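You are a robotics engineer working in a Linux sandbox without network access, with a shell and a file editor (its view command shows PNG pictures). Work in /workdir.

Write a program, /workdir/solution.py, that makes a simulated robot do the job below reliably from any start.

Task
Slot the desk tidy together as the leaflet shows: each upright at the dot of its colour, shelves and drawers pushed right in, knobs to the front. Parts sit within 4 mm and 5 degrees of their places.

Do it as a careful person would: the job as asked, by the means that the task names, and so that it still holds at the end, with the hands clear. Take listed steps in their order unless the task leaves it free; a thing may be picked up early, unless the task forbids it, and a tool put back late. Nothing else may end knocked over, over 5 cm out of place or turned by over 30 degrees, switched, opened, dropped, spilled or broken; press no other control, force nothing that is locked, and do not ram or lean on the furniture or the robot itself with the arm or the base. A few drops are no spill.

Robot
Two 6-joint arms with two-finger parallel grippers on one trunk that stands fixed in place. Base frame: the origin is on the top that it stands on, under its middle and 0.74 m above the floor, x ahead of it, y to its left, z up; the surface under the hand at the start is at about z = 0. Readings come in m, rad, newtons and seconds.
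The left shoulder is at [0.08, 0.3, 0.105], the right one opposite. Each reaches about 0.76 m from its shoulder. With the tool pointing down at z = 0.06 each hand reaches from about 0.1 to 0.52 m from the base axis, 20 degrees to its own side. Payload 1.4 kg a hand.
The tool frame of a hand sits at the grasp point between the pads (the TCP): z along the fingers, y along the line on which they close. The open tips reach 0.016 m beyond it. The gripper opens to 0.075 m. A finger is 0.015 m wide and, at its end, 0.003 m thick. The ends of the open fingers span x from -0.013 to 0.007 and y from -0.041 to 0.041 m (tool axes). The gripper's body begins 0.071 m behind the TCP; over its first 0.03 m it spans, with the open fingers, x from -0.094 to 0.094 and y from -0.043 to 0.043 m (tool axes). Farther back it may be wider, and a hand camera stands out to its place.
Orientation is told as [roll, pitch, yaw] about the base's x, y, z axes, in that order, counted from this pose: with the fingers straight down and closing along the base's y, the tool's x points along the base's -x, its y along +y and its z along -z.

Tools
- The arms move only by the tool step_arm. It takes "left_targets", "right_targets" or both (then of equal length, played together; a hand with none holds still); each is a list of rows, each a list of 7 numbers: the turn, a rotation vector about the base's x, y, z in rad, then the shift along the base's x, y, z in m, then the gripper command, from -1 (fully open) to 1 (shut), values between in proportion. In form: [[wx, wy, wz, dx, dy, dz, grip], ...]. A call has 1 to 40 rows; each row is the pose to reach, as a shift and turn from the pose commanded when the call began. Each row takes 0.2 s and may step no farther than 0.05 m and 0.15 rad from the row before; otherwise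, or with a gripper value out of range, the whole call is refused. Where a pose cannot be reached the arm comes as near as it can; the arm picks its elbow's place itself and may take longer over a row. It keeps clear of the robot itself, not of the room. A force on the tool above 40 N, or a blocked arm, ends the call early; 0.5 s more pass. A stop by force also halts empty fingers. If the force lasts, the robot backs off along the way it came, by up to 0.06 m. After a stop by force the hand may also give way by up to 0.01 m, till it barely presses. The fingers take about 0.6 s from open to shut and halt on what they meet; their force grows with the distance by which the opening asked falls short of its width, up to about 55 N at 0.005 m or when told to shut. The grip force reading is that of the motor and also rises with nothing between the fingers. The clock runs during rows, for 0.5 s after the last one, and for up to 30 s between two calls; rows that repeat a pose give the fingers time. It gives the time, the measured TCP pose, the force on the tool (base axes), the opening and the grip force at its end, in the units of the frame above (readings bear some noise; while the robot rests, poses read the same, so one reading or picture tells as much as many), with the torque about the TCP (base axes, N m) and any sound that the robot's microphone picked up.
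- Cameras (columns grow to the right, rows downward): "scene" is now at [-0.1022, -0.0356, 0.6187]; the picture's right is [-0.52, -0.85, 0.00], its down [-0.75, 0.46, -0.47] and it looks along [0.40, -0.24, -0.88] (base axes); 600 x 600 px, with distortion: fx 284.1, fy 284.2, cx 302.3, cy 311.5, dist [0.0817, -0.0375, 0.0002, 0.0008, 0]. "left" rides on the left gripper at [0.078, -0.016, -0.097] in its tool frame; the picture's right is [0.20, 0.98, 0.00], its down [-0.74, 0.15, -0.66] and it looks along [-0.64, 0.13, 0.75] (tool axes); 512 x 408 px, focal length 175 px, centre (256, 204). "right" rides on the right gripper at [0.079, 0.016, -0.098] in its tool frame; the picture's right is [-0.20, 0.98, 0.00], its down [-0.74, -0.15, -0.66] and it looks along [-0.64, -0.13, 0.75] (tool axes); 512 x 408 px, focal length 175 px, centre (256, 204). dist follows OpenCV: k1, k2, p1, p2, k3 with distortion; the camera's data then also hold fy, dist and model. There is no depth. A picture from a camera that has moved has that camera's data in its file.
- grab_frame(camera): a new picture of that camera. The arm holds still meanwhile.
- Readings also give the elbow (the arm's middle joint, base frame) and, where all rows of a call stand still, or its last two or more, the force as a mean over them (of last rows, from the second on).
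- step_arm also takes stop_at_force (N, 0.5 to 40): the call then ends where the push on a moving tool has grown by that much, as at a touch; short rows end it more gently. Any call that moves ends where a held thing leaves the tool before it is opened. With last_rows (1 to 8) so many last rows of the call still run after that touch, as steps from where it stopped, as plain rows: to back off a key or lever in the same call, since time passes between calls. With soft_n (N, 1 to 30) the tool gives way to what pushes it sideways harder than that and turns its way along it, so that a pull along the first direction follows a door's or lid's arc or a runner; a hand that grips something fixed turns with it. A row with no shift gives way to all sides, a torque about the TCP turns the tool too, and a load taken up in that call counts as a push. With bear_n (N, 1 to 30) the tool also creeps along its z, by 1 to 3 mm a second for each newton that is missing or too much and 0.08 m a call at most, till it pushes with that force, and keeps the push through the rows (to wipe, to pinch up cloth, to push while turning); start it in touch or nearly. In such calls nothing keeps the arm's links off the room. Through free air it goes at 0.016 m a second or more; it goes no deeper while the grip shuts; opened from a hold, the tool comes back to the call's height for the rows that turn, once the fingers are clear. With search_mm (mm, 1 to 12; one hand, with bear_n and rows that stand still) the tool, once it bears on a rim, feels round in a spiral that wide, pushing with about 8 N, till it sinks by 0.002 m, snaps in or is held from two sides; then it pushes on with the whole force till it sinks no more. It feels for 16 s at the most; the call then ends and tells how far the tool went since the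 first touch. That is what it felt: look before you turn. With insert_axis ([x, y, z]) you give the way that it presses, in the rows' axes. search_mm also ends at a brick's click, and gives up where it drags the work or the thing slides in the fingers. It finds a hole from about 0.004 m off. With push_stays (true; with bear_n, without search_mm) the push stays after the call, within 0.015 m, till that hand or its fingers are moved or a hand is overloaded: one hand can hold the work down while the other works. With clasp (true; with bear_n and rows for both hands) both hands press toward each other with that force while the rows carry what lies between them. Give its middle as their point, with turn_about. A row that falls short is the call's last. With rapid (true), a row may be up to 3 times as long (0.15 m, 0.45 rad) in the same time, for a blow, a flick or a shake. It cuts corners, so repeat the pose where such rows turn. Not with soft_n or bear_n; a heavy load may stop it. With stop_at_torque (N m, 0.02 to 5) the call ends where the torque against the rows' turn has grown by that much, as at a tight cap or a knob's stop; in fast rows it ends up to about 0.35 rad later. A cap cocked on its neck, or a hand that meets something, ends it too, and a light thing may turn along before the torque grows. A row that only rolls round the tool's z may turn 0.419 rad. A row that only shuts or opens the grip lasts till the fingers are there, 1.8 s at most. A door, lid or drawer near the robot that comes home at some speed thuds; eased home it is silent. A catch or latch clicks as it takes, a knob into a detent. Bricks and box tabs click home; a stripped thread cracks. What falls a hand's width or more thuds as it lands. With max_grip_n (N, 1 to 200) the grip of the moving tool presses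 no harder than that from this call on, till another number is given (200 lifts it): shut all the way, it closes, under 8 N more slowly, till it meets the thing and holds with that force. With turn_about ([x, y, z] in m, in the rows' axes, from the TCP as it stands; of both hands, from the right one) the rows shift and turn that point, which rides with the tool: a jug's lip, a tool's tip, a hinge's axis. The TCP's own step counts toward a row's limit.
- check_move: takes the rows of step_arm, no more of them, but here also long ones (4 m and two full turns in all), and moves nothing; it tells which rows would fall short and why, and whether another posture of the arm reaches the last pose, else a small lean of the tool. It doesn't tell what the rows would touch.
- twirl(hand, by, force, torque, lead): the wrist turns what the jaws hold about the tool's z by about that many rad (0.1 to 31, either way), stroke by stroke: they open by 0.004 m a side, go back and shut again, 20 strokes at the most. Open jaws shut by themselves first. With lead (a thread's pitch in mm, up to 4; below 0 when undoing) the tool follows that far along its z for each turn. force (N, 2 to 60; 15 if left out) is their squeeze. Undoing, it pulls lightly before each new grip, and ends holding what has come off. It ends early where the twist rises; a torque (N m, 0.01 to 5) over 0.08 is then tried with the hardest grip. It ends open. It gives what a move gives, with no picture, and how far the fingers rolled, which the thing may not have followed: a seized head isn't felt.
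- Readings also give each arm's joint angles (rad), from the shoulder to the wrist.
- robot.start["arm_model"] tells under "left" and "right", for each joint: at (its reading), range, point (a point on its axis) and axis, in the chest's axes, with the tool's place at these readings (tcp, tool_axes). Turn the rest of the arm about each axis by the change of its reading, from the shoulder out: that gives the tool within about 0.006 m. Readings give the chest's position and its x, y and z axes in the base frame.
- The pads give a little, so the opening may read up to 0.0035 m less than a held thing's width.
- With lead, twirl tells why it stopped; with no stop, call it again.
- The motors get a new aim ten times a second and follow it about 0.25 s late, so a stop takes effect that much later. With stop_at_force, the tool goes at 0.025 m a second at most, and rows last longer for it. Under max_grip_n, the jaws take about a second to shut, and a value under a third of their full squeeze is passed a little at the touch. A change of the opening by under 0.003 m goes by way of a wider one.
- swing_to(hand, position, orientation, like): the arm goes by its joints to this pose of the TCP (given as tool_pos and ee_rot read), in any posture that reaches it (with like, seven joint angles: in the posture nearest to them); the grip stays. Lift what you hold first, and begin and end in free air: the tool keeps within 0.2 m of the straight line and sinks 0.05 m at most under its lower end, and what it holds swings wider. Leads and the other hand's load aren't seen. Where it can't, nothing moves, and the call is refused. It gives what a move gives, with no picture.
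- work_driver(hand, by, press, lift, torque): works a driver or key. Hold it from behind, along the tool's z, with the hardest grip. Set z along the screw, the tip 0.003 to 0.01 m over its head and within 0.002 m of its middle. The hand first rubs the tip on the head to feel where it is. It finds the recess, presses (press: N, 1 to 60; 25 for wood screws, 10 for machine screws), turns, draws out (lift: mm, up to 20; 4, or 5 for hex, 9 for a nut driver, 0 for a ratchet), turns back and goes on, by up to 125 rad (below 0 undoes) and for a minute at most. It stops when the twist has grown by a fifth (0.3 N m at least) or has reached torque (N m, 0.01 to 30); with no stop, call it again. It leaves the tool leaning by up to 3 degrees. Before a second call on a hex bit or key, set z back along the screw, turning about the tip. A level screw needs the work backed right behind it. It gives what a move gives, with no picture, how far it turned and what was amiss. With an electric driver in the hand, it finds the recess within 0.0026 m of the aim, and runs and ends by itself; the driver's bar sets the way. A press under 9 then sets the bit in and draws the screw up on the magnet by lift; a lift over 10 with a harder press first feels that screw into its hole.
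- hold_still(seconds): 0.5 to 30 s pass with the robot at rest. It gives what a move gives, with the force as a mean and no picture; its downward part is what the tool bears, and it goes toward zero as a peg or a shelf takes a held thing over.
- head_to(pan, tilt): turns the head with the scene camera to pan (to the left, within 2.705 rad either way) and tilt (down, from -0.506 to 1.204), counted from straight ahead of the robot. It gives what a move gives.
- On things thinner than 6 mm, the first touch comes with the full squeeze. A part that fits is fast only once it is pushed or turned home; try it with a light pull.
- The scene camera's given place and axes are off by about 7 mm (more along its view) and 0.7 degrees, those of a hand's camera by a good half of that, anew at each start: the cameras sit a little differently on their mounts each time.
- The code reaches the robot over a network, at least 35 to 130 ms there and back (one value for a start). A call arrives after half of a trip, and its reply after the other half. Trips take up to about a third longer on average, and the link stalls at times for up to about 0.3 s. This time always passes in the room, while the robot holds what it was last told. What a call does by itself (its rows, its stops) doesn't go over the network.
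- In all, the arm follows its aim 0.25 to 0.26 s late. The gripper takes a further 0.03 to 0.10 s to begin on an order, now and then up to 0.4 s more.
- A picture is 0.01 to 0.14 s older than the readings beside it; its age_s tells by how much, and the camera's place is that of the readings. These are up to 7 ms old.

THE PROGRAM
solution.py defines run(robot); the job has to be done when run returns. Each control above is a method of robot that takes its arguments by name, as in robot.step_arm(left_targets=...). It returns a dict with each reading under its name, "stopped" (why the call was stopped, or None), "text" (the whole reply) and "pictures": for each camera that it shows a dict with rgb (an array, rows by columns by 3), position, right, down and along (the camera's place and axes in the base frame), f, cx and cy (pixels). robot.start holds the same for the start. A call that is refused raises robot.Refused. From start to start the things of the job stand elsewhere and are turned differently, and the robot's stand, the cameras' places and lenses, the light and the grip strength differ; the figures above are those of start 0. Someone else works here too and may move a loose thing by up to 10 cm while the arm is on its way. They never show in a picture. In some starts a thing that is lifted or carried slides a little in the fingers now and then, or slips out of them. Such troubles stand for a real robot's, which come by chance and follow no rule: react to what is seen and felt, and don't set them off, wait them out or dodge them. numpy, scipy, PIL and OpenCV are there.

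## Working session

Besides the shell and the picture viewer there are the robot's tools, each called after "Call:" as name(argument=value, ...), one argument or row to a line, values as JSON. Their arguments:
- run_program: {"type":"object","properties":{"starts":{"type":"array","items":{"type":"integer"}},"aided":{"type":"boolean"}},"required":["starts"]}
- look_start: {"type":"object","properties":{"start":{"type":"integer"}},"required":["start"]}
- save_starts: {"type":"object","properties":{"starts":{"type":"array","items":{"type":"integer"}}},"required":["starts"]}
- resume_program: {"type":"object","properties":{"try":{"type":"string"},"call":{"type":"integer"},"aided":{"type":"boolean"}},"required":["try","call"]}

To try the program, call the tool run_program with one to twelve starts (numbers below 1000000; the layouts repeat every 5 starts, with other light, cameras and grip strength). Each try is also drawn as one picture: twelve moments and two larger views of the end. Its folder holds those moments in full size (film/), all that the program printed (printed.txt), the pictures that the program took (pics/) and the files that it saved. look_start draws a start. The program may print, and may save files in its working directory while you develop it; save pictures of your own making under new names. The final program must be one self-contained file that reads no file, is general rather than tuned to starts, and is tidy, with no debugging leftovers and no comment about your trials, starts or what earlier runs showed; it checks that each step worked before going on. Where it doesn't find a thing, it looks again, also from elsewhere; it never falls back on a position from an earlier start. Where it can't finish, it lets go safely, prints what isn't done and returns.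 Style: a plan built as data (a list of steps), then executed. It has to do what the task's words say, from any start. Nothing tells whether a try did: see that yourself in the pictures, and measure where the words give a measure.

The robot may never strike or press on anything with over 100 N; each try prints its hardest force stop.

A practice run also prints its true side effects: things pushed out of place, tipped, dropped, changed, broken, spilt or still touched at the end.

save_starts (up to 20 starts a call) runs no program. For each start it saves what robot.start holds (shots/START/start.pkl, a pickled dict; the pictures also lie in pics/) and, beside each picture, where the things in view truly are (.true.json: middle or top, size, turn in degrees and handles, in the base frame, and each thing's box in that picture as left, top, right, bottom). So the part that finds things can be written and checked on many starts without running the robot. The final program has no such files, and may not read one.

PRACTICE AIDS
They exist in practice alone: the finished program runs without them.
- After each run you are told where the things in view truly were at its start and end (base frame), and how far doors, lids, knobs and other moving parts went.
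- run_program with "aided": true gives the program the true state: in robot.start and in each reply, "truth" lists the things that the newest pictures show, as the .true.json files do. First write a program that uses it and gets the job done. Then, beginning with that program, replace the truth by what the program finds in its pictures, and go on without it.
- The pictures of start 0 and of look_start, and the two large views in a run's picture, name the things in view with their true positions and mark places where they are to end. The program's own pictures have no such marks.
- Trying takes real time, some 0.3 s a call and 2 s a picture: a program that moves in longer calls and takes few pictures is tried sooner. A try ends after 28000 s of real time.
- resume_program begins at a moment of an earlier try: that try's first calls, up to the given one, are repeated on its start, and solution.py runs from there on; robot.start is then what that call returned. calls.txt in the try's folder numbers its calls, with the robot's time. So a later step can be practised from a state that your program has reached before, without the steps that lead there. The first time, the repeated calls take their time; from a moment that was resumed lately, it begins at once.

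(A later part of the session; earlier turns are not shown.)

```bash
cd /workdir && cat src/j_kinds.py src/k_choose.py
```

```text
# ---------------------------------------------------------------- how each kind of part is held and fitted

@dataclass(frozen=True, eq=False)
class Kind:
    """Lengths are in mm and angles in degrees; poses and points are in the part's own frame.

    end is the middle of the end that goes in first, with x across the part's thickness, y along the end and
    z the way in. half is that end's half size, and depth the way from the slot's mouth to home.
    """

    grips: list
    opening: float
    thickness: float
    lift: float
    end: np.ndarray = None
    half: tuple = (0, 0)
    depth: float = 0
    least_hold: float = 0
    run_up: float = 6
    stand_off: float = 0
    corners: tuple = ((1, 1), (-1, -1), (1, -1), (-1, 1))
    tilt: tuple = (6, 0)
    inset: tuple = (3, 0)
    push_at: tuple = None
    spare_grips: tuple = ()


def end_frame(point, across, way):
    return at(*point) @ frame(np.c_[across, cross(way, across), way])


def plate_grips(*rows):
    """Grips from above on a plate that faces y, looking along it either way: (offset, height, lean)."""
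    return [grip_pose((side * x, 0, z), 90 - 90 * side, lean) for x, z, lean in rows for side in (1, -1)]


def tip_grips(y, z, leans):
    """Grips across x, looking along y, told by where the fingertips come."""
    return [grip_pose((0, y, z), 90, lean) @ at(z=-16) for lean in leans]


BASE = Kind([grip_pose((0, -3, 24), facing, lean) for lean in (0, 15, 30, -15) for facing in (90, -90)], 69, 64, 25)
BOARD = Kind(plate_grips(*[(-10, 108, lean) for lean in (12, 0, 25, 38, -12, 50)], (-50, 108, 12), (-50, 108, 38)), 24, 6, 26,
             end_frame((0, 0, 6), Y, -Z), (3, 80), 14, 14, tilt=(6, 1.5), inset=(3, 3), push_at=(0, 0, 124))
UPRIGHT = Kind([grip_pose((0, y, z), facing, lean) for y, z, facing, lean in (
    (-8, 122, 90, 12), (-8, 124, 90, 0), (-12, 118, 90, 25), (-15, 115, 90, 37), (-20, 110, 90, 50), (-25, 105, 90, 62),
    (8, 126, -90, 0), (8, 126, -90, 15), (8, 126, -90, 30))], 24, 9, 26,
    end_frame((0, -3, 6), X, -Z), (4.5, 33), 14, 14, stand_off=25, corners=((1, 1), (-1, 1)), tilt=(6, 3), inset=(3, 2), push_at=(0, 9, 148))
RAIL = Kind(plate_grips((0, 48, 15), (0, 48, 0), (-10, 42, 15), (0, 48, 30), (0, 48, 45), (0, 50, 55), (-60, 32, 30), (-60, 32, 45)), 24, 6, 26,
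            end_frame((0, 0, 14), Y, -Z), (3, 100), 14, 12, run_up=20, tilt=(6, 0.3), push_at=(0, 0, 66))
PANEL = Kind(plate_grips((0, 56, 28), (-10, 58, 15), (-15, 45, 15), (-15, 45, 30), (-22, 68, 0), (0, 56, 45), (-20, 34, 15)), 22, 6, 26,
             end_frame((0, 0, 0), Y, -Z), (3, 35), 103, 25, run_up=8, corners=((1, 1), (1, -1)), tilt=(2, 0), push_at=(0, 0, 62))
SHELF = Kind(tip_grips(-39, -3, (25, 15, 35, 5, 45)), 72, 57, 22, end_frame((0, 45, 3), -Z, Y), (3, 28.5), 90, 22,
             corners=((1, 1), (1, -1)), tilt=(7, 0), push_at=(0, -45, 3), spare_grips=tip_grips(38, -3, (0, -15, 15, -30)))
DRAWER = Kind(tip_grips(-32, 8, (25, 35, 15, 45, 5)), 68, 49, 22, end_frame((0, 44, 17.5), -Z, Y), (17.5, 24.5), 89, 34,
              corners=((1, 1), (1, -1)), tilt=(2, 4), inset=(2, 2.5), push_at=(0, -56, 18),
              spare_grips=tip_grips(0, 8, (0, 20, -20, 40)))


@dataclass(frozen=True, eq=False)
class Step:
    """One line of the plan: an action, and for a part: which ones would do, their kind and the home in the base."""

    title: str
    action: object
    parts: tuple = ()
    kind: Kind = None
    home: np.ndarray = None

    @cached_property
    def mouth(self):
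        """Where the part's leading end enters, in the base's frame."""
        return self.home @ self.kind.end @ at(z=-self.kind.depth)

    def seat(self, depth, corner=(0, 0)):
        """The part's pose in the base at some depth, tilted so that a corner leads."""
        tilt = np.multiply(self.kind.tilt, corner) * DEG
        return self.mouth @ at(z=depth) @ spin(tilt[1], -tilt[0]) @ inverse(self.kind.end)

    @cached_property
    def earlier(self):
        """The steps that have put their parts in before this one."""
        return [step for step in PLAN[:PLAN.index(self)] if step.parts]


# ---------------------------------------------------------------- choosing hands, grips and places

@dataclass(eq=False)
class Hold:
    """A hand and its grip on a part; for a part that is to be fitted, how deep it can be held."""

    arm: Arm
    part: Thing
    grip: np.ndarray
    depth: float = 0


def built_before(bench, step):
    """What stands in the base when a step comes up, in the base's frame."""
    return [(bench.base.shape.hull, np.eye(4))] + [(bench.things[done.parts[0]].shape.hull, done.home) for done in step.earlier]


@cache
def held_depths(bench, step):
    """For each grip: how far the part can go in before the fingers, opened a little, would meet the tidy."""
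    kind, depths = step.kind, np.r_[0:step.kind.depth:2, step.kind.depth]
    skin, found = gripper_skin(kind.thickness + 8), []
    for grip in kind.grips:
        gaps = least_gaps(np.array([apply(step.seat(depth) @ grip, skin) for depth in depths]), 0, built_before(bench, step))
        found.append(np.r_[-1, depths][np.argmin(np.r_[gaps, 0] > 2.5 * MM)])
    return found


def standing_poses(pose, kind):
    return np.stack([pose, at(z=kind.lift) @ pose], axis=-3)


def fitting_poses(step, depth):
    """The part's seats that the hand has to reach: tilted before the mouth, and as deep as it is held."""
    return np.array([step.seat(-step.kind.run_up, corner) for corner in step.kind.corners[:2]] + [step.seat(depth)])


def room_at(arm, grip, poses):
    return hand_room(arm, poses @ grip).min(-1)


def is_clear(bench, hold, kind, poses, margin, but=()):
    """Whether the open hand stays off everything else at some poses of the part."""
    sweep = Sweep(hold.arm, bench.obstacles([hold.part, *but]), kind.opening * MM)
    return sweep.gaps(hold.arm.link.joints(poses @ hold.grip)).min() > margin


def takings(bench, part, kind, grips, pose, but=()):
    """The room that each hand has with each grip to take a part from a pose; negative where it cannot."""
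    poses, rooms = standing_poses(pose, kind), np.zeros((2, len(grips)))
    for (a, arm), (g, grip) in product(enumerate(bench.arms), enumerate(grips)):
        rooms[a, g] = room_at(arm, grip, poses)
        if rooms[a, g] > 0 and not is_clear(bench, Hold(arm, part, grip), kind, poses, MM, but):
            rooms[a, g] = -1
    return rooms


def fittings(bench, step, bases):
    """The room that each hand has with each grip to fit a part, for some poses of the base."""
    kind = step.kind
    return np.array([[room_at(arm, grip, bases[:, None] @ fitting_poses(step, depth)) - (depth < kind.least_hold)
                      for grip, depth in zip(kind.grips, held_depths(bench, step))] for arm in bench.arms])


def merit(taking, fitting):
    """How good each hand and grip is (first two axes); above zero where it will do."""
    rank = np.arange(fitting.shape[1])[:, None] / fitting.shape[1]
    return np.minimum(np.minimum(taking[..., None] + 0.06 * np.sign(taking[..., None]), fitting) - 0.02, 0.25) * (1 - 0.3 * rank)


def best_hold(bench, step, parts, anywhere=False):
    """The best way to take one of some parts from where it stands (or from anywhere) into its place."""
    kind, options = step.kind, []
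    fitting = fittings(bench, step, bench.base.pose[None])
    for part in parts:
        taking = np.ones(fitting.shape[:2]) if anywhere else takings(bench, part, kind, kind.grips, part.pose)
        options += [(score, Hold(bench.arms[a], part, kind.grips[g], held_depths(bench, step)[g]))
                    for (a, g, _), score in np.ndenumerate(merit(taking, fitting)) if score > 0]
    for score, hold in sorted(options, key=lambda option: -option[0]):
        if is_clear(bench, hold, kind, bench.base.pose @ fitting_poses(step, hold.depth)[:2], 4 * MM):
            debug("hold", step.title, hold.part.name, hold.arm.hand, [g is hold.grip for g in kind.grips].index(True), hold.depth, round(score, 2))
            return hold
    return None


def table_poses(rows):
    """Poses on the table for rows of x, y and heading."""
    poses = np.tile(np.eye(4), (len(rows), 1, 1))
    poses[:, :3, :3], poses[:, :2, 3] = about(2, rows[:, 2]), rows[:, :2]
    return poses


def gaps_round(bench, poses, points, but):
    """How far some points of a thing would stay from everything else, for each of some poses."""
    return least_gaps(points @ poses[:, :3, :3].transpose(0, 2, 1) + poses[:, None, :3, 3], 0, bench.obstacles(but))


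WORKING_AREA = Hull(np.r_[grid((-111, 111), (-58, 58), (0, 20)), grid((-105, 105), [-150], (25, 60))] * MM)


def stopovers(bench, part, kind):
    """Free places, as (carrier, seat), where a part can be put down and taken up anew."""
    if kind is SHELF:
        places = [(bench.things["shelf rest"], at(x, 0, 14)) for x in (-88, 0, 88)]
        places += [(bench.things[name], at(x, y, 20)) for name, y in (("long holder", -33), ("short holder", -28))
                   for x in (-45, 0, 45)]
        return [(carrier, seat) for carrier, seat in places
                if gaps_round(bench, (carrier.pose @ seat)[None], part.shape.hull.dots(0.01), [part, carrier])[0] > 0.015]
    if kind is DRAWER:
        poses = table_poses(grid(np.arange(0.15, 0.47, 0.02), np.arange(-0.6, 0.6, 0.02), np.arange(-135, -44, 22.5) * DEG))
        poses = poses[gaps_round(bench, poses, part.shape.hull.dots(0.02), [part]) > 0.025]
        return [(None, pose) for pose in poses[WORKING_AREA.distance(apply(inverse(bench.base.pose), poses[:, :3, 3])) > 0.07]]
    return []


def best_stopover(bench, step, parts):
    """A hold, a carrier and a seat by way of which one of some parts can get to its place."""
    kind, options = step.kind, []
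    grips, fitting = [*kind.grips, *kind.spare_grips], fittings(bench, step, bench.base.pose[None])
    for part in parts:
        places = stopovers(bench, part, kind)
        if not places:
            continue
        poses = np.array([seat if carrier is None else carrier.pose @ seat for carrier, seat in places])
        there = np.array([[room_at(arm, grip, standing_poses(poses, kind)) for grip in grips] for arm in bench.arms])
        onward = np.minimum(there[:, :len(kind.grips)], fitting).max((0, 1))
        score = np.minimum(np.minimum(takings(bench, part, kind, grips, part.pose)[..., None] + 0.03, there), onward)
        score = np.minimum(score, 0.25) * (1 - 0.5 * norm(poses[:, :3, 3] - part.pose[:3, 3]))
        options += [(score[a, g, p], Hold(bench.arms[a], part, grips[g]), places[p], poses[p]) for a, g, p in np.argwhere(score > 0.03)]
    for score, hold, place, pose in sorted(options, key=lambda option: -option[0])[:60]:
        with supposing(bench):
            hold.part.put(*place)
            if is_clear(bench, hold, kind, standing_poses(pose, kind), MM) and best_hold(bench, step, [hold.part]):
                debug("stopover", hold.part.name, hold.arm.hand, round(score, 2), tw(pose))
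                return hold, *place
    return None


@contextmanager
def supposing(bench):
    """Lets things be moved in thought only."""
    before = [(thing, dict(vars(thing))) for thing in bench.things.values()]
    try:
        yield
    finally:
        for thing, state in before:
            vars(thing).update(state)


def fingertip_pushes(bench, step, part, depth):
    """Hands and tool poses (in the part's frame) with which the shut fingertips can push it from a depth to home."""
    kind, way, options = step.kind, step.kind.end[:3, 2], []
    seats = np.array([step.seat(depth - 12), step.seat((depth + kind.depth) / 2), step.seat(kind.depth + 1)])
    level = abs(way[2]) < 0.5
    for facing, lean, roll in product(range(0, 360, 30), range(0, 61, 10), (0, 45, -45, 90, -90)):
        tool = grip_pose(kind.push_at - 5 * Z * level, facing, lean) @ spin(z=roll * DEG) @ at(z=-16)
        tip = apply(tool, grid((-6, 6), (-3, 3), [16]) * MM)
        tool = shift(*way * (np.dot(kind.push_at, way) * MM - (tip @ way).max())) @ tool
        for arm in bench.arms:
            room = room_at(arm, tool, bench.base.pose @ seats)
            if room > 0.04:
                options.append((min(room, 0.2) + 0.15 * tool[:3, 2] @ way - 0.0004 * abs(roll), arm, tool))
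    for score, arm, tool in sorted(options, key=lambda option: -option[0]):
        shank = gripper_skin(0)[gripper_skin(0)[:, 2] < 0]
        if part.shape.hull.distance(apply(tool, shank)).min() > -MM and \
                Sweep(arm, bench.obstacles([part]), 0).gaps(arm.link.joints(bench.base.pose @ seats @ tool)).min() > 2 * MM:
            debug("push", arm.hand, round(score, 2), tool[:3, 2], tool[:3, 0])
            yield arm, tool


def rehearse(bench, steps, pose):
    """Whether all steps could be done with the base at a pose."""
    with supposing(bench):
        bench.base.put(None, pose)
        for step in steps:
            parts = bench.loose(step.parts)
            hold = best_hold(bench, step, parts)
            if hold is None and best_stopover(bench, step, parts):
                hold = best_hold(bench, step, parts, anywhere=True)
            if hold is None:
                debug("rehearsal fails", step.title, tw(pose))
                return False
            hold.part.put(bench.base, step.home)
            if hold.depth < step.kind.depth and not any(fingertip_pushes(bench, step, hold.part, hold.depth)):
                debug("rehearsal fails to push", step.title, tw(pose))
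                return False
    return True


def best_base_pose(bench, steps):
    """A hold on the base and a free pose for it at which the hands have most room for the steps."""
    base, now = bench.base, bench.base.pose
    poses = table_poses(grid(np.arange(0.22, 0.44, 0.015), now[1, 3] + np.arange(-0.3, 0.3, 0.015), np.arange(-150, -22, 7.5) * DEG))
    gaps = gaps_round(bench, poses, WORKING_AREA.dots(0.02), [base])
    poses, gaps = poses[gaps > 0.01], gaps[gaps > 0.01]
    carrying = np.minimum(takings(bench, base, BASE, BASE.grips, now)[..., None],
                          [[room_at(arm, grip, standing_poses(poses, BASE)) for grip in BASE.grips] for arm in bench.arms])
    carrying = merit(np.ones(carrying.shape[:2]), carrying).reshape(-1, len(poses))
    scores, gone = [], [base]
    for step in steps:
        kind, fitting = step.kind, fittings(bench, step, poses)
        taking = np.array([takings(bench, part, kind, [*kind.grips, *kind.spare_grips], part.pose, gone) for part in bench.loose(step.parts)])
        score = merit(taking[..., :len(kind.grips)].max(0), fitting).max((0, 1))
        if kind.spare_grips:
            share = np.where(taking.max(2).min(0) > 0, 0.6, 0.35)
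            score = np.maximum(score, (share[:, None] * fitting.max(1).clip(max=0.3)).max(0) - 0.02)
        scores.append(score)
        gone += bench.loose(step.parts)
    total = np.min(scores, axis=0) + 0.3 * np.mean(scores, axis=0) + np.minimum(gaps, 0.03)
    total -= 0.2 * np.array([apart(now, pose) for pose in poses]) + (carrying.max(0) < 0.02)
    total -= 0.05 * (poses[:, :3, 0] @ now[:3, 0] < np.cos(27 * DEG))
    tried = []
    for index in np.argsort(-total)[:400]:
        if len(tried) < 12 and total[index] > -0.1 and all(apart(poses[index], pose) > 0.025 for pose in tried):
            tried.append(poses[index])
            debug("base pose", tw(poses[index]), round(total[index], 3), round(gaps[index], 3), np.array(scores)[:, index])
            if rehearse(bench, steps, poses[index]):
                a, g = divmod(carrying[:, index].argmax(), len(BASE.grips))
                return Hold(bench.arms[a], base, BASE.grips[g]), poses[index]
    raise Trouble("there is no place for the base at which the hands reach all parts")
```

```bash
cd /workdir && cat src/l_handle.py src/m_tuck.py src/n_run.py dev/prelude.py dev/e4.py
```

```text
# ---------------------------------------------------------------- taking up and putting down

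def over(hold, clearance):
    """The tool's pose straight over its grip, with the fingertips some mm above the part."""
    rise = hold.part.shape.bounds[1, 2] - hold.grip[2, 3] + (16 + clearance) * MM
    return hold.arm.link.eased(shift(z=rise) @ hold.part.pose @ hold.grip)


def check_grip(hold, kind):
    if abs(hold.arm.opening / MM - kind.thickness + 0.7) > 2.5:
        debug("grip", hold.arm.opening)
        raise Trouble(f"the {hold.part.name} is not between the fingers")


def refit_held(bench, hold, view):
    """Learns from a picture how a part sits in the fingers."""
    return bench.refit(view, hold.part, hold.arm.pose, ((1.5, 0.4, 1.5), (0.5, 1.5, 0.5)), ((6, 0.5, 6), (0.7, 8, 0.7)))


def pick(bench, hold, kind):
    """Takes a part up; tells False, with nothing touched, if it is no longer where the hold was chosen for."""
    arm, part, root, expected = hold.arm, hold.part, hold.part.root, hold.part.pose
    arm.set_fingers(kind.opening * MM)
    bench.reach(arm, over(hold, 35))
    if not bench.sight(arm, root):
        bench.inspect(root)
        return False
    if apart(expected, part.pose) > 0.025:
        return False
    arm.glide(over(hold, 8))
    view = bench.sight(arm, root)
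    if not view or apart(expected, part.pose) > 0.03:
        return False
    if part is not root and not bench.refit(view, part, part.pose, ((1, 1, 0.3), (0.7, 0.7, 0.7)), ((4, 4, 1), (2, 2, 3))):
        raise Trouble(f"the {part.name} is not in the {root.name}")
    arm.settle(over(hold, 6), tolerance=1.3 * MM)
    arm.glide(part.pose @ hold.grip, 0.005)
    arm.set_fingers(0)
    check_grip(hold, kind)
    astray = pose_twist(inverse(arm.pose) @ part.pose @ hold.grip)
    debug("gripped", part.name, tw(twist_pose(astray)), arm.opening)
    part.put(arm, twist_pose(astray * (1, 0, 1, 0, 1, 0)) @ inverse(hold.grip))
    lifted = at(z=kind.lift) @ arm.pose
    arm.glide(lifted, 0.004)
    arm.settle(lifted, tolerance=4 * MM)
    bench.doubt.widen(root, (1, 1, 0.3))
    check_grip(hold, kind)
    if not refit_held(bench, hold, arm.look()):
        raise Trouble(f"the {part.name} does not show in the hand")
    return True


def release(bench, hold, kind, carrier, seat):
    """Opens the fingers round a part that now sits in a carrier or on the table, and lifts them clear."""
    arm, part = hold.arm, hold.part
    arm.relax()
    if carrier is None:
        bench.stand(part, seat, 4)
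    else:
        part.put(carrier, seat)
    arm.set_fingers(min(kind.thickness + 10, kind.opening) * MM)
    top = apply(part.pose, part.shape.hull.corners)[:, 2].max()
    arm.glide(arm.link.eased(shift(z=top + 26 * MM - arm.pose[2, 3]) @ arm.pose), 0.006)


def set_down(bench, hold, kind, carrier, seat):
    arm, part = hold.arm, hold.part

    def tool(height):
        return at(z=height) @ (seat if carrier is None else carrier.pose @ seat) @ inverse(part.seat)

    bench.reach(arm, tool(kind.lift))
    check_grip(hold, kind)
    view = arm.look()
    refit_held(bench, hold, view)
    if carrier is not None:
        bench.find(arm, view, carrier)
    arm.settle(arm.link.eased(tool(kind.lift - 5)), tolerance=2 * MM)
    arm.glide(tool(-4), 0.003)
    release(bench, hold, kind, carrier, seat)
    bench.sight(arm, part.root)


def place_base(bench, step):
    """Carries the base to where both hands can work on it."""
    for _ in range(4):
        hold, pose = best_base_pose(bench, [step for step in PLAN if bench.loose(step.parts)])
        if pick(bench, hold, BASE):
            set_down(bench, hold, BASE, None, pose)
            return
    raise Trouble("the base cannot be taken up")


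# ---------------------------------------------------------------- fitting a part

class Tuck:
    """Works a held part into its slot, tilted so that one corner goes in first and finds the walls.

    The state tells where that corner is from its place at the mouth (u across, v along, w inward; mm), how the
    part is turned about it (degrees), and how it pushes (N). u and v count toward the walls at that corner.
    """

    def __init__(self, bench, hold, step, corner):
        self.bench, self.hold, self.step, self.kind = bench, hold, step, step.kind
        self.signs = np.array([*corner, 1])
        self.turn_signs = np.array([corner[1], -corner[0], -corner[0] * corner[1]]) * DEG
        self.corner = at(*np.multiply(self.kind.half, corner))
        self.state = dict(u=-self.kind.inset[0], v=-self.kind.inset[1], w=-self.kind.run_up, skew=self.kind.tilt[1],
                          tilt=self.kind.tilt[0], yaw=0.4 * self.kind.tilt[1] * (self.kind is BOARD), push_u=0, push_v=0, push_w=0)

    @property
    def mouth(self):
        return self.bench.base.pose @ self.step.mouth @ self.corner

    @property
    def measured(self):
        twist = pose_twist(inverse(self.mouth) @ self.hold.part.pose @ self.kind.end @ self.corner)
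        return np.r_[twist[:3] * self.signs / MM, twist[3:] / self.turn_signs]

    def tool(self, values):
        pose = twist_pose(np.r_[values[:3] * self.signs * MM, values[3:6] * self.turn_signs])
        return self.mouth @ pose @ inverse(self.hold.part.seat @ self.kind.end @ self.corner)

    def values(self, **changes):
        return np.array(list({**self.state, **changes}.values()), float)

    def look(self, play):
        view = self.bench.sight(self.hold.arm, self.bench.base, play)
        check_grip(self.hold, self.kind)
        return bool(view) and refit_held(self.bench, self.hold, view)

    def hover(self):
        arm, lead = self.hold.arm, self.hold.part.seat @ self.kind.end @ self.corner
        for back in (4, 0):
            arm.settle(self.tool(self.values(w=self.state["w"] - back)), lead[:3, 3], (1 + back / 2) * MM)
            if not self.look(1):
                raise Trouble("the base does not show under the hand")
        arm.settle(self.tool(self.values()), lead[:3, 3])
        peek(self, "hover", 1)

    def go(self, rows, at_corner=True, wiggle=0.0, **changes):
        """Goes to a changed state in some rows, pushing at the corner or at the middle of the end."""
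        path = np.linspace(self.values(), self.values(**changes), rows + 1)[1:]
        phase = np.arange(1, rows + 1) * 2 * np.pi / 6
        path[:, 3:6] += wiggle * np.c_[np.sin(phase / 2) * 0.5, np.sin(phase), np.sin(phase / 1.5) * 0.6]
        self.state.update(changes)
        point = self.hold.part.seat @ self.kind.end @ (self.corner if at_corner else np.eye(4))
        self.hold.arm.press([self.tool(values) for values in path], point[:3, 3],
                            (path[:, 6:] * self.signs) @ self.mouth[:3, :3].T)

    def deeper(self, most, by=2.5):
        return min(self.measured[2] + by, most)

    def enter(self):
        """Tries to get the leading end in; tells whether a picture shows it inside."""
        self.go(3 + int(self.kind.run_up / 2), w=1.0, push_w=1.5)
        peek(self, "touch")
        self.go(8, u=0.5, push_u=1.5)
        peek(self, "slide")
        self.go(5, tilt=1.5, w=self.deeper(5), push_w=2.5, push_u=1.0)
        peek(self, "untilt")
        self.go(6, v=0.3, push_v=1.2, yaw=-self.state["yaw"], w=self.deeper(7))
        peek(self, "sweep")
        self.go(12, False, 1.0, skew=0, tilt=0, yaw=0, u=0, v=0, push_u=0.5, push_v=0.5, push_w=3.5, w=self.deeper(9))
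        self.look(3)
        peek(self, "level", 0)
        return self.measured[2] - self.kind.half[1] * self.measured[3] * DEG > 3

    def work_in(self):
        """Pushes the part on as deep as it can be held, rocking it where it sticks; tells whether it got there."""
        goal = self.hold.depth
        for rock in (0, 1, 1.5, 2):
            rows = max(12 * bool(rock), 4 + int(abs(goal - self.measured[2]) / 2))
            self.go(rows, False, rock, w=goal, push_u=0, push_v=0, push_w=3 + 2 * rock)
            self.look(3)
            peek(self, "work in", 0)
            if self.measured[2] > goal - 1.5:
                return True
        return False

    def back_out(self):
        arm, depth = self.hold.arm, self.measured[2]
        arm.relax()
        arm.glide(shift(*self.mouth[:3, 2] * -(max(depth, 0) + self.kind.run_up + 4) * MM) @ arm.pose, 0.003)
        self.bench.doubt.widen(self.bench.base, (2, 2, 0.7))


def tuck_in(bench, hold, step):
    """Brings a held part to its slot and in, trying other corners as needed."""
    kind, arm = step.kind, hold.arm
    tucks = (Tuck(bench, hold, step, corner) for corner in islice(cycle(kind.corners), 8))
    for attempt, tuck in enumerate(tucks):
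        debug("== tuck", hold.part.name, attempt, tuck.signs)
        if attempt == 0:
            bench.reach(arm, tuck.tool(tuck.values(v=kind.stand_off, w=-kind.run_up - 12)))
            if not tuck.look(1):
                raise Trouble("the base does not show under the hand")
        tuck.hover()
        if tuck.enter() and tuck.work_in() and not again(tuck, attempt):
            release(bench, hold, kind, bench.base, step.seat(hold.depth))
            return
        tuck.back_out()
    raise Trouble(f"the {hold.part.name} does not go in")


def seen_depth(bench, arm, part, step):
    """How deep a part sits in its slot, by a new picture of a hand's camera; None if it does not show."""
    view = bench.sight(arm, bench.base)
    if view and bench.refit(view, part, part.pose @ step.kind.end, ((0.5, 0.5, 3), 0.7), ((1, 1, 20), 1.5)):
        debug("seen", part.name, tw(inverse(step.home) @ part.seat))
        return (inverse(step.mouth) @ part.seat @ step.kind.end)[2, 3] / MM
    return None


def push_home(bench, arm, part, step):
    """Pushes a part that is partly in with the shut fingertips until it is seen to be home."""
    kind, way = step.kind, step.kind.end[:3, 2]
    for force in (1, 2, 3, 4, 5):
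        depth = seen_depth(bench, arm, part, step)
        if depth is None:
            bench.inspect(bench.base)
            raise Trouble(f"the {part.name} does not show in the tidy")
        if depth > kind.depth - 1.5:
            return
        arm, tool = next(fingertip_pushes(bench, step, part, depth), (None, None))
        if arm is None:
            raise Trouble(f"the fingers cannot get at the {part.name}")
        arm.set_fingers(0)
        bench.reach(arm, bench.base.pose @ step.seat(depth - 12) @ tool)
        depth = seen_depth(bench, arm, part, step) or depth
        arm.settle(bench.base.pose @ step.seat(depth - 6) @ tool, tolerance=1.3 * MM)
        depths = np.r_[depth - 4:kind.depth:2.5, [kind.depth + 1] * 3]
        arm.press([bench.base.pose @ step.seat(level) @ tool for level in depths], 16 * MM * Z,
                  np.outer(np.minimum(np.arange(len(depths)) / 4, 1) * force, bench.base.pose[:3, :3] @ way))
        reached = (inverse(bench.base.pose @ step.mouth) @ arm.pose @ inverse(tool) @ kind.end)[2, 3] / MM
        debug("pushed", part.name, round(depth, 1), round(reached, 1), arm.force)
        part.seat = step.seat(np.clip(reached, depth, kind.depth))
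        bench.doubt.widen(bench.base, (2, 2, 0.7))
        arm.glide(arm.link.eased(bench.base.pose @ step.seat(reached - 25) @ tool), 0.005)
    raise Trouble(f"the {part.name} does not go right in")


def fetch(bench, step):
    """Takes up a part for a step, by way of another place if no hand can take it straight to the tidy."""
    for _ in range(6):
        parts = bench.loose(step.parts)
        hold = best_hold(bench, step, parts)
        if hold is not None:
            if pick(bench, hold, step.kind):
                return hold
            continue
        stopover = best_stopover(bench, step, parts)
        if stopover is None:
            raise Trouble(f"no hand can bring the {parts[0].name} to its place")
        hold, carrier, seat = stopover
        if pick(bench, hold, step.kind):
            set_down(bench, hold, step.kind, carrier, seat)
    raise Trouble(f"the {step.parts[0]} cannot be taken up")


def fit_part(bench, step):
    bench.glance()
    hold = fetch(bench, step)
    tuck_in(bench, hold, step)
    push_home(bench, hold.arm, hold.part, step)
    bench.park(hold.arm)


# ---------------------------------------------------------------- the plan

def fitting(title, parts, kind, home):
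    return Step(title, fit_part, parts, kind, home)


PLAN = [
    Step("find the parts", survey),
    Step("set the base down within reach", place_base),
    fitting("stand the back board in the base", ("back board",), BOARD, at(y=BOARD_Y)),
    *[fitting(f"stand the {colour} upright at its dot", (colour + " upright",), UPRIGHT, at(x)) for colour, x in SLOT_X.items()],
    fitting("slot the panda rail over the uprights", ("panda rail",), RAIL, at(0, RAIL_Y, 120)),
    fitting("slide the lemon panel down the middle", ("lemon panel",), PANEL, at(0, PANEL_Y, 20)),
    fitting("push in the left shelf", SHELVES, SHELF, at(-66.5, -3, SHELF_LEVELS[0] + 0.3)),
    fitting("push in the lower right shelf", SHELVES, SHELF, at(66.5, -3, SHELF_LEVELS[0] + 0.3)),
    fitting("push in the upper right shelf", SHELVES, SHELF, at(66.5, -3, SHELF_LEVELS[1] + 0.3)),
    fitting("push in the pink drawer", ("pink drawer",), DRAWER, at(-66.5, -3, 20)),
    fitting("push in the mint drawer", ("mint drawer",), DRAWER, at(66.5, -3, 20)),
    fitting("push in the purple drawer", ("purple drawer",), DRAWER, at(66.5, -3, SHELF_LEVELS[0] + 6.1)),
]


def run(robot):
    bench = Bench(robot)
    for number, step in enumerate(PLAN):
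        try:
            debug("STEP", number, step.title, checkpoint(bench, number))
            step.action(bench, step)
        except (Trouble, robot.Refused) as trouble:
            print(f"Stopped: {trouble}. Not done:", "; ".join(step.title for step in PLAN[number:]))
            return
    print("The desk tidy is together.")
import pickle
np.set_printoptions(precision=2, suppress=True, linewidth=170)
LOG = []
def tw(T):
    t = pose_twist(T); return np.round(np.r_[t[:3] / MM, t[3:] / DEG], 2)
NOW = [0]
DEBUG = open('debug.txt', 'w', buffering=1) if __name__ != '__main__' and 'STUB' not in globals() else None
np.set_printoptions(legacy='1.25')
def debug(*a): print(f'{NOW[0]:6.1f}', *a, file=DEBUG)
NAMES = {}
def keep(tag, view, bodies, others, fit=None):
    if not hasattr(view, 'kept'): view.kept = cv2.imencode('.jpg', view.rgb.round().astype(np.uint8), [cv2.IMWRITE_JPEG_QUALITY, 96])[1]
    LOG.append(dict(tag=tag, t=NOW[0], rgb=view.kept, focal=view.focal, centre=view.centre, dist=view.dist, read=view.read, pose=view.pose.copy(), blind=np.packbits(view.blind),
        bodies=[(NAMES.get(id(s)), p) for s, p in bodies], others=[(NAMES.get(id(s)), p) for s, p in others], motion=None if fit is None else fit.motion, quality=None if fit is None else fit.quality))
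TRACE = []
def trace(a):
    r = a.reply; h = a.hand; NOW[0] = r['t']
    if r['stopped'] or 'reach' in r['text'] or 'sound' in r['text'] or 'heard' in r['text']: debug('NOTE', r['stopped'], [l for l in r['text'].split('\n') if not l.startswith(('left_', 'right_', 'chest', 'head', 't:'))])
    TRACE.append(dict(hand=h, t=r['t'], aim=a.aim.copy(), reading=a.reading.copy(), way=a.way.copy(), force=a.force.copy(), torque=np.array(r[h + '_torque']), q=np.array(r[h + '_joint angles']), pos=np.array(r[h+'_tool_pos']), text=r['text'][:400]))
def which_layout(robot):
    L = robot.start.get('truth', [dict(name='desk tidy base', centre=(0.247, 0.114))])
    while isinstance(L, dict): L = L.get('things') or L.get('scene') or sum((v if isinstance(v, list) else [] for v in L.values()), [])
    c = [t['centre'] for t in L if t['name'] == 'desk tidy base'][0]
    return int(np.argmin([np.hypot(c[0] - x, c[1] - y) for x, y, _ in LAYOUTS['base']]))
def save_log():
    pickle.dump(TRACE, open('trace.pkl', 'wb'))
    pickle.dump(LOG, open('log.pkl', 'wb'))
TRUE = {'desk tidy base': 'base', 'long board holder': 'long holder', 'short board holder': 'short holder', 'desk tidy leaflet': 'leaflet',
        'pink mini drawer': 'pink drawer', 'green mini drawer': 'mint drawer', 'purple mini drawer': 'purple drawer'}
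LAYOUTS = {'base': [(0.257,-0.309,-95),(0.297,0.102,-74),(0.248,0.089,-84),(0.247,0.114,-91),(0.259,0.105,-112)],
 'long holder': [(0.42,-0.063,-93),(0.387,0.402,-89),(0.416,0.364,-94),(0.421,0.387,-90),(0.386,0.404,-75)],
 'short holder': [(0.327,-0.526,-90),(0.318,-0.13,-65),(0.2,-0.143,-88),(0.235,-0.119,-73),(0.146,-0.13,-68)],
 'shelf rest': [(0.171,-0.009,-65),(0.194,0.38,-69),(0.24,0.366,-85),(0.223,0.405,-77),(0.192,0.385,-101)],
 'pink drawer': [(0.18,-0.607,-117),(0.205,-0.274,-92),(0.224,-0.276,-92),(0.22,-0.269,-87),(0.237,-0.275,-94)],
 'mint drawer': [(0.194,-0.76,-120),(0.276,-0.393,-54),(0.199,-0.367,-89),(0.197,-0.368,-118),(0.254,-0.379,-55)],
 'purple drawer': [(0.452,-0.693,-85),(0.416,-0.303,-103),(0.362,-0.252,-83),(0.405,-0.18,-102),(0.48,-0.176,-73)]}
def set_layout(b, n):
    T = b.things
    NAMES.update({id(t.shape): k for k, t in T.items()})
    for k, v in LAYOUTS.items():
        T[k].put(None, on_table(v[n][0], v[n][1], v[n][2] * DEG) @ shift(y=0.006 * ('drawer' in k)))
    for c, x in (('green', -57), ('red', -19), ('blue', 19), ('yellow', 57)): T[c + ' upright'].put(T['short holder'], shift(x * MM))
_kit = unpacked_kit
def unpacked_kit():
    things = _kit(); NAMES.update({id(t.shape): k for k, t in things.items()}); return things

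def checkpoint(b, number):
    if 'STUB' in globals(): return ''
    name = lambda c: None if c is None else getattr(c, 'name', None) or c.hand
    state = dict(number=number, t=NOW[0], things={k: (name(t.carrier), t.seat, t.place) for k, t in b.things.items()}, doubt=b.doubt.matrix, head=(b.head.read, b.head.fix),
                 arms=[{k: v for k, v in vars(a).items() if k not in ('robot', 'link', 'reply')} for a in b.arms])
    pickle.dump(state, open(f'state{number}.pkl', 'wb')); return ''
def restore(b, state):
    owners = {**b.things, **{a.hand: a for a in b.arms}, None: None}
    for k, (c, seat, place) in state['things'].items(): t = b.things[k]; t.carrier, t.seat, t.place = owners[c], seat, place
    b.doubt.matrix = state['doubt']; b.head.read, b.head.fix = state['head']
    for a, v in zip(b.arms, state['arms']): vars(a).update(v)
PEEK = True
def peek(t, tag, play=None):
    a = t.hold.arm; F = t.mouth[:3, :3].T @ a.force * t.signs; m = t.measured; seen = ''
    if PEEK and play != 0:
        with supposing(t.bench):
            view = a.look(); b = t.bench; r = b.base
            fit = Fit(view, b.group(r, r.pose), freedom(view.pose, 2, 0.6), b.strangers(r), 8)
            r.seat = fit.motion @ r.pose
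            refit_held(b, t.hold, view); seen = t.measured
    debug(f'  > {tag:8s}', m, 'F', F.round(1), 'seen', seen)
def again(t, attempt): return False
_run = run
def run(robot):
    try: _run(robot)
    finally: save_log()
```

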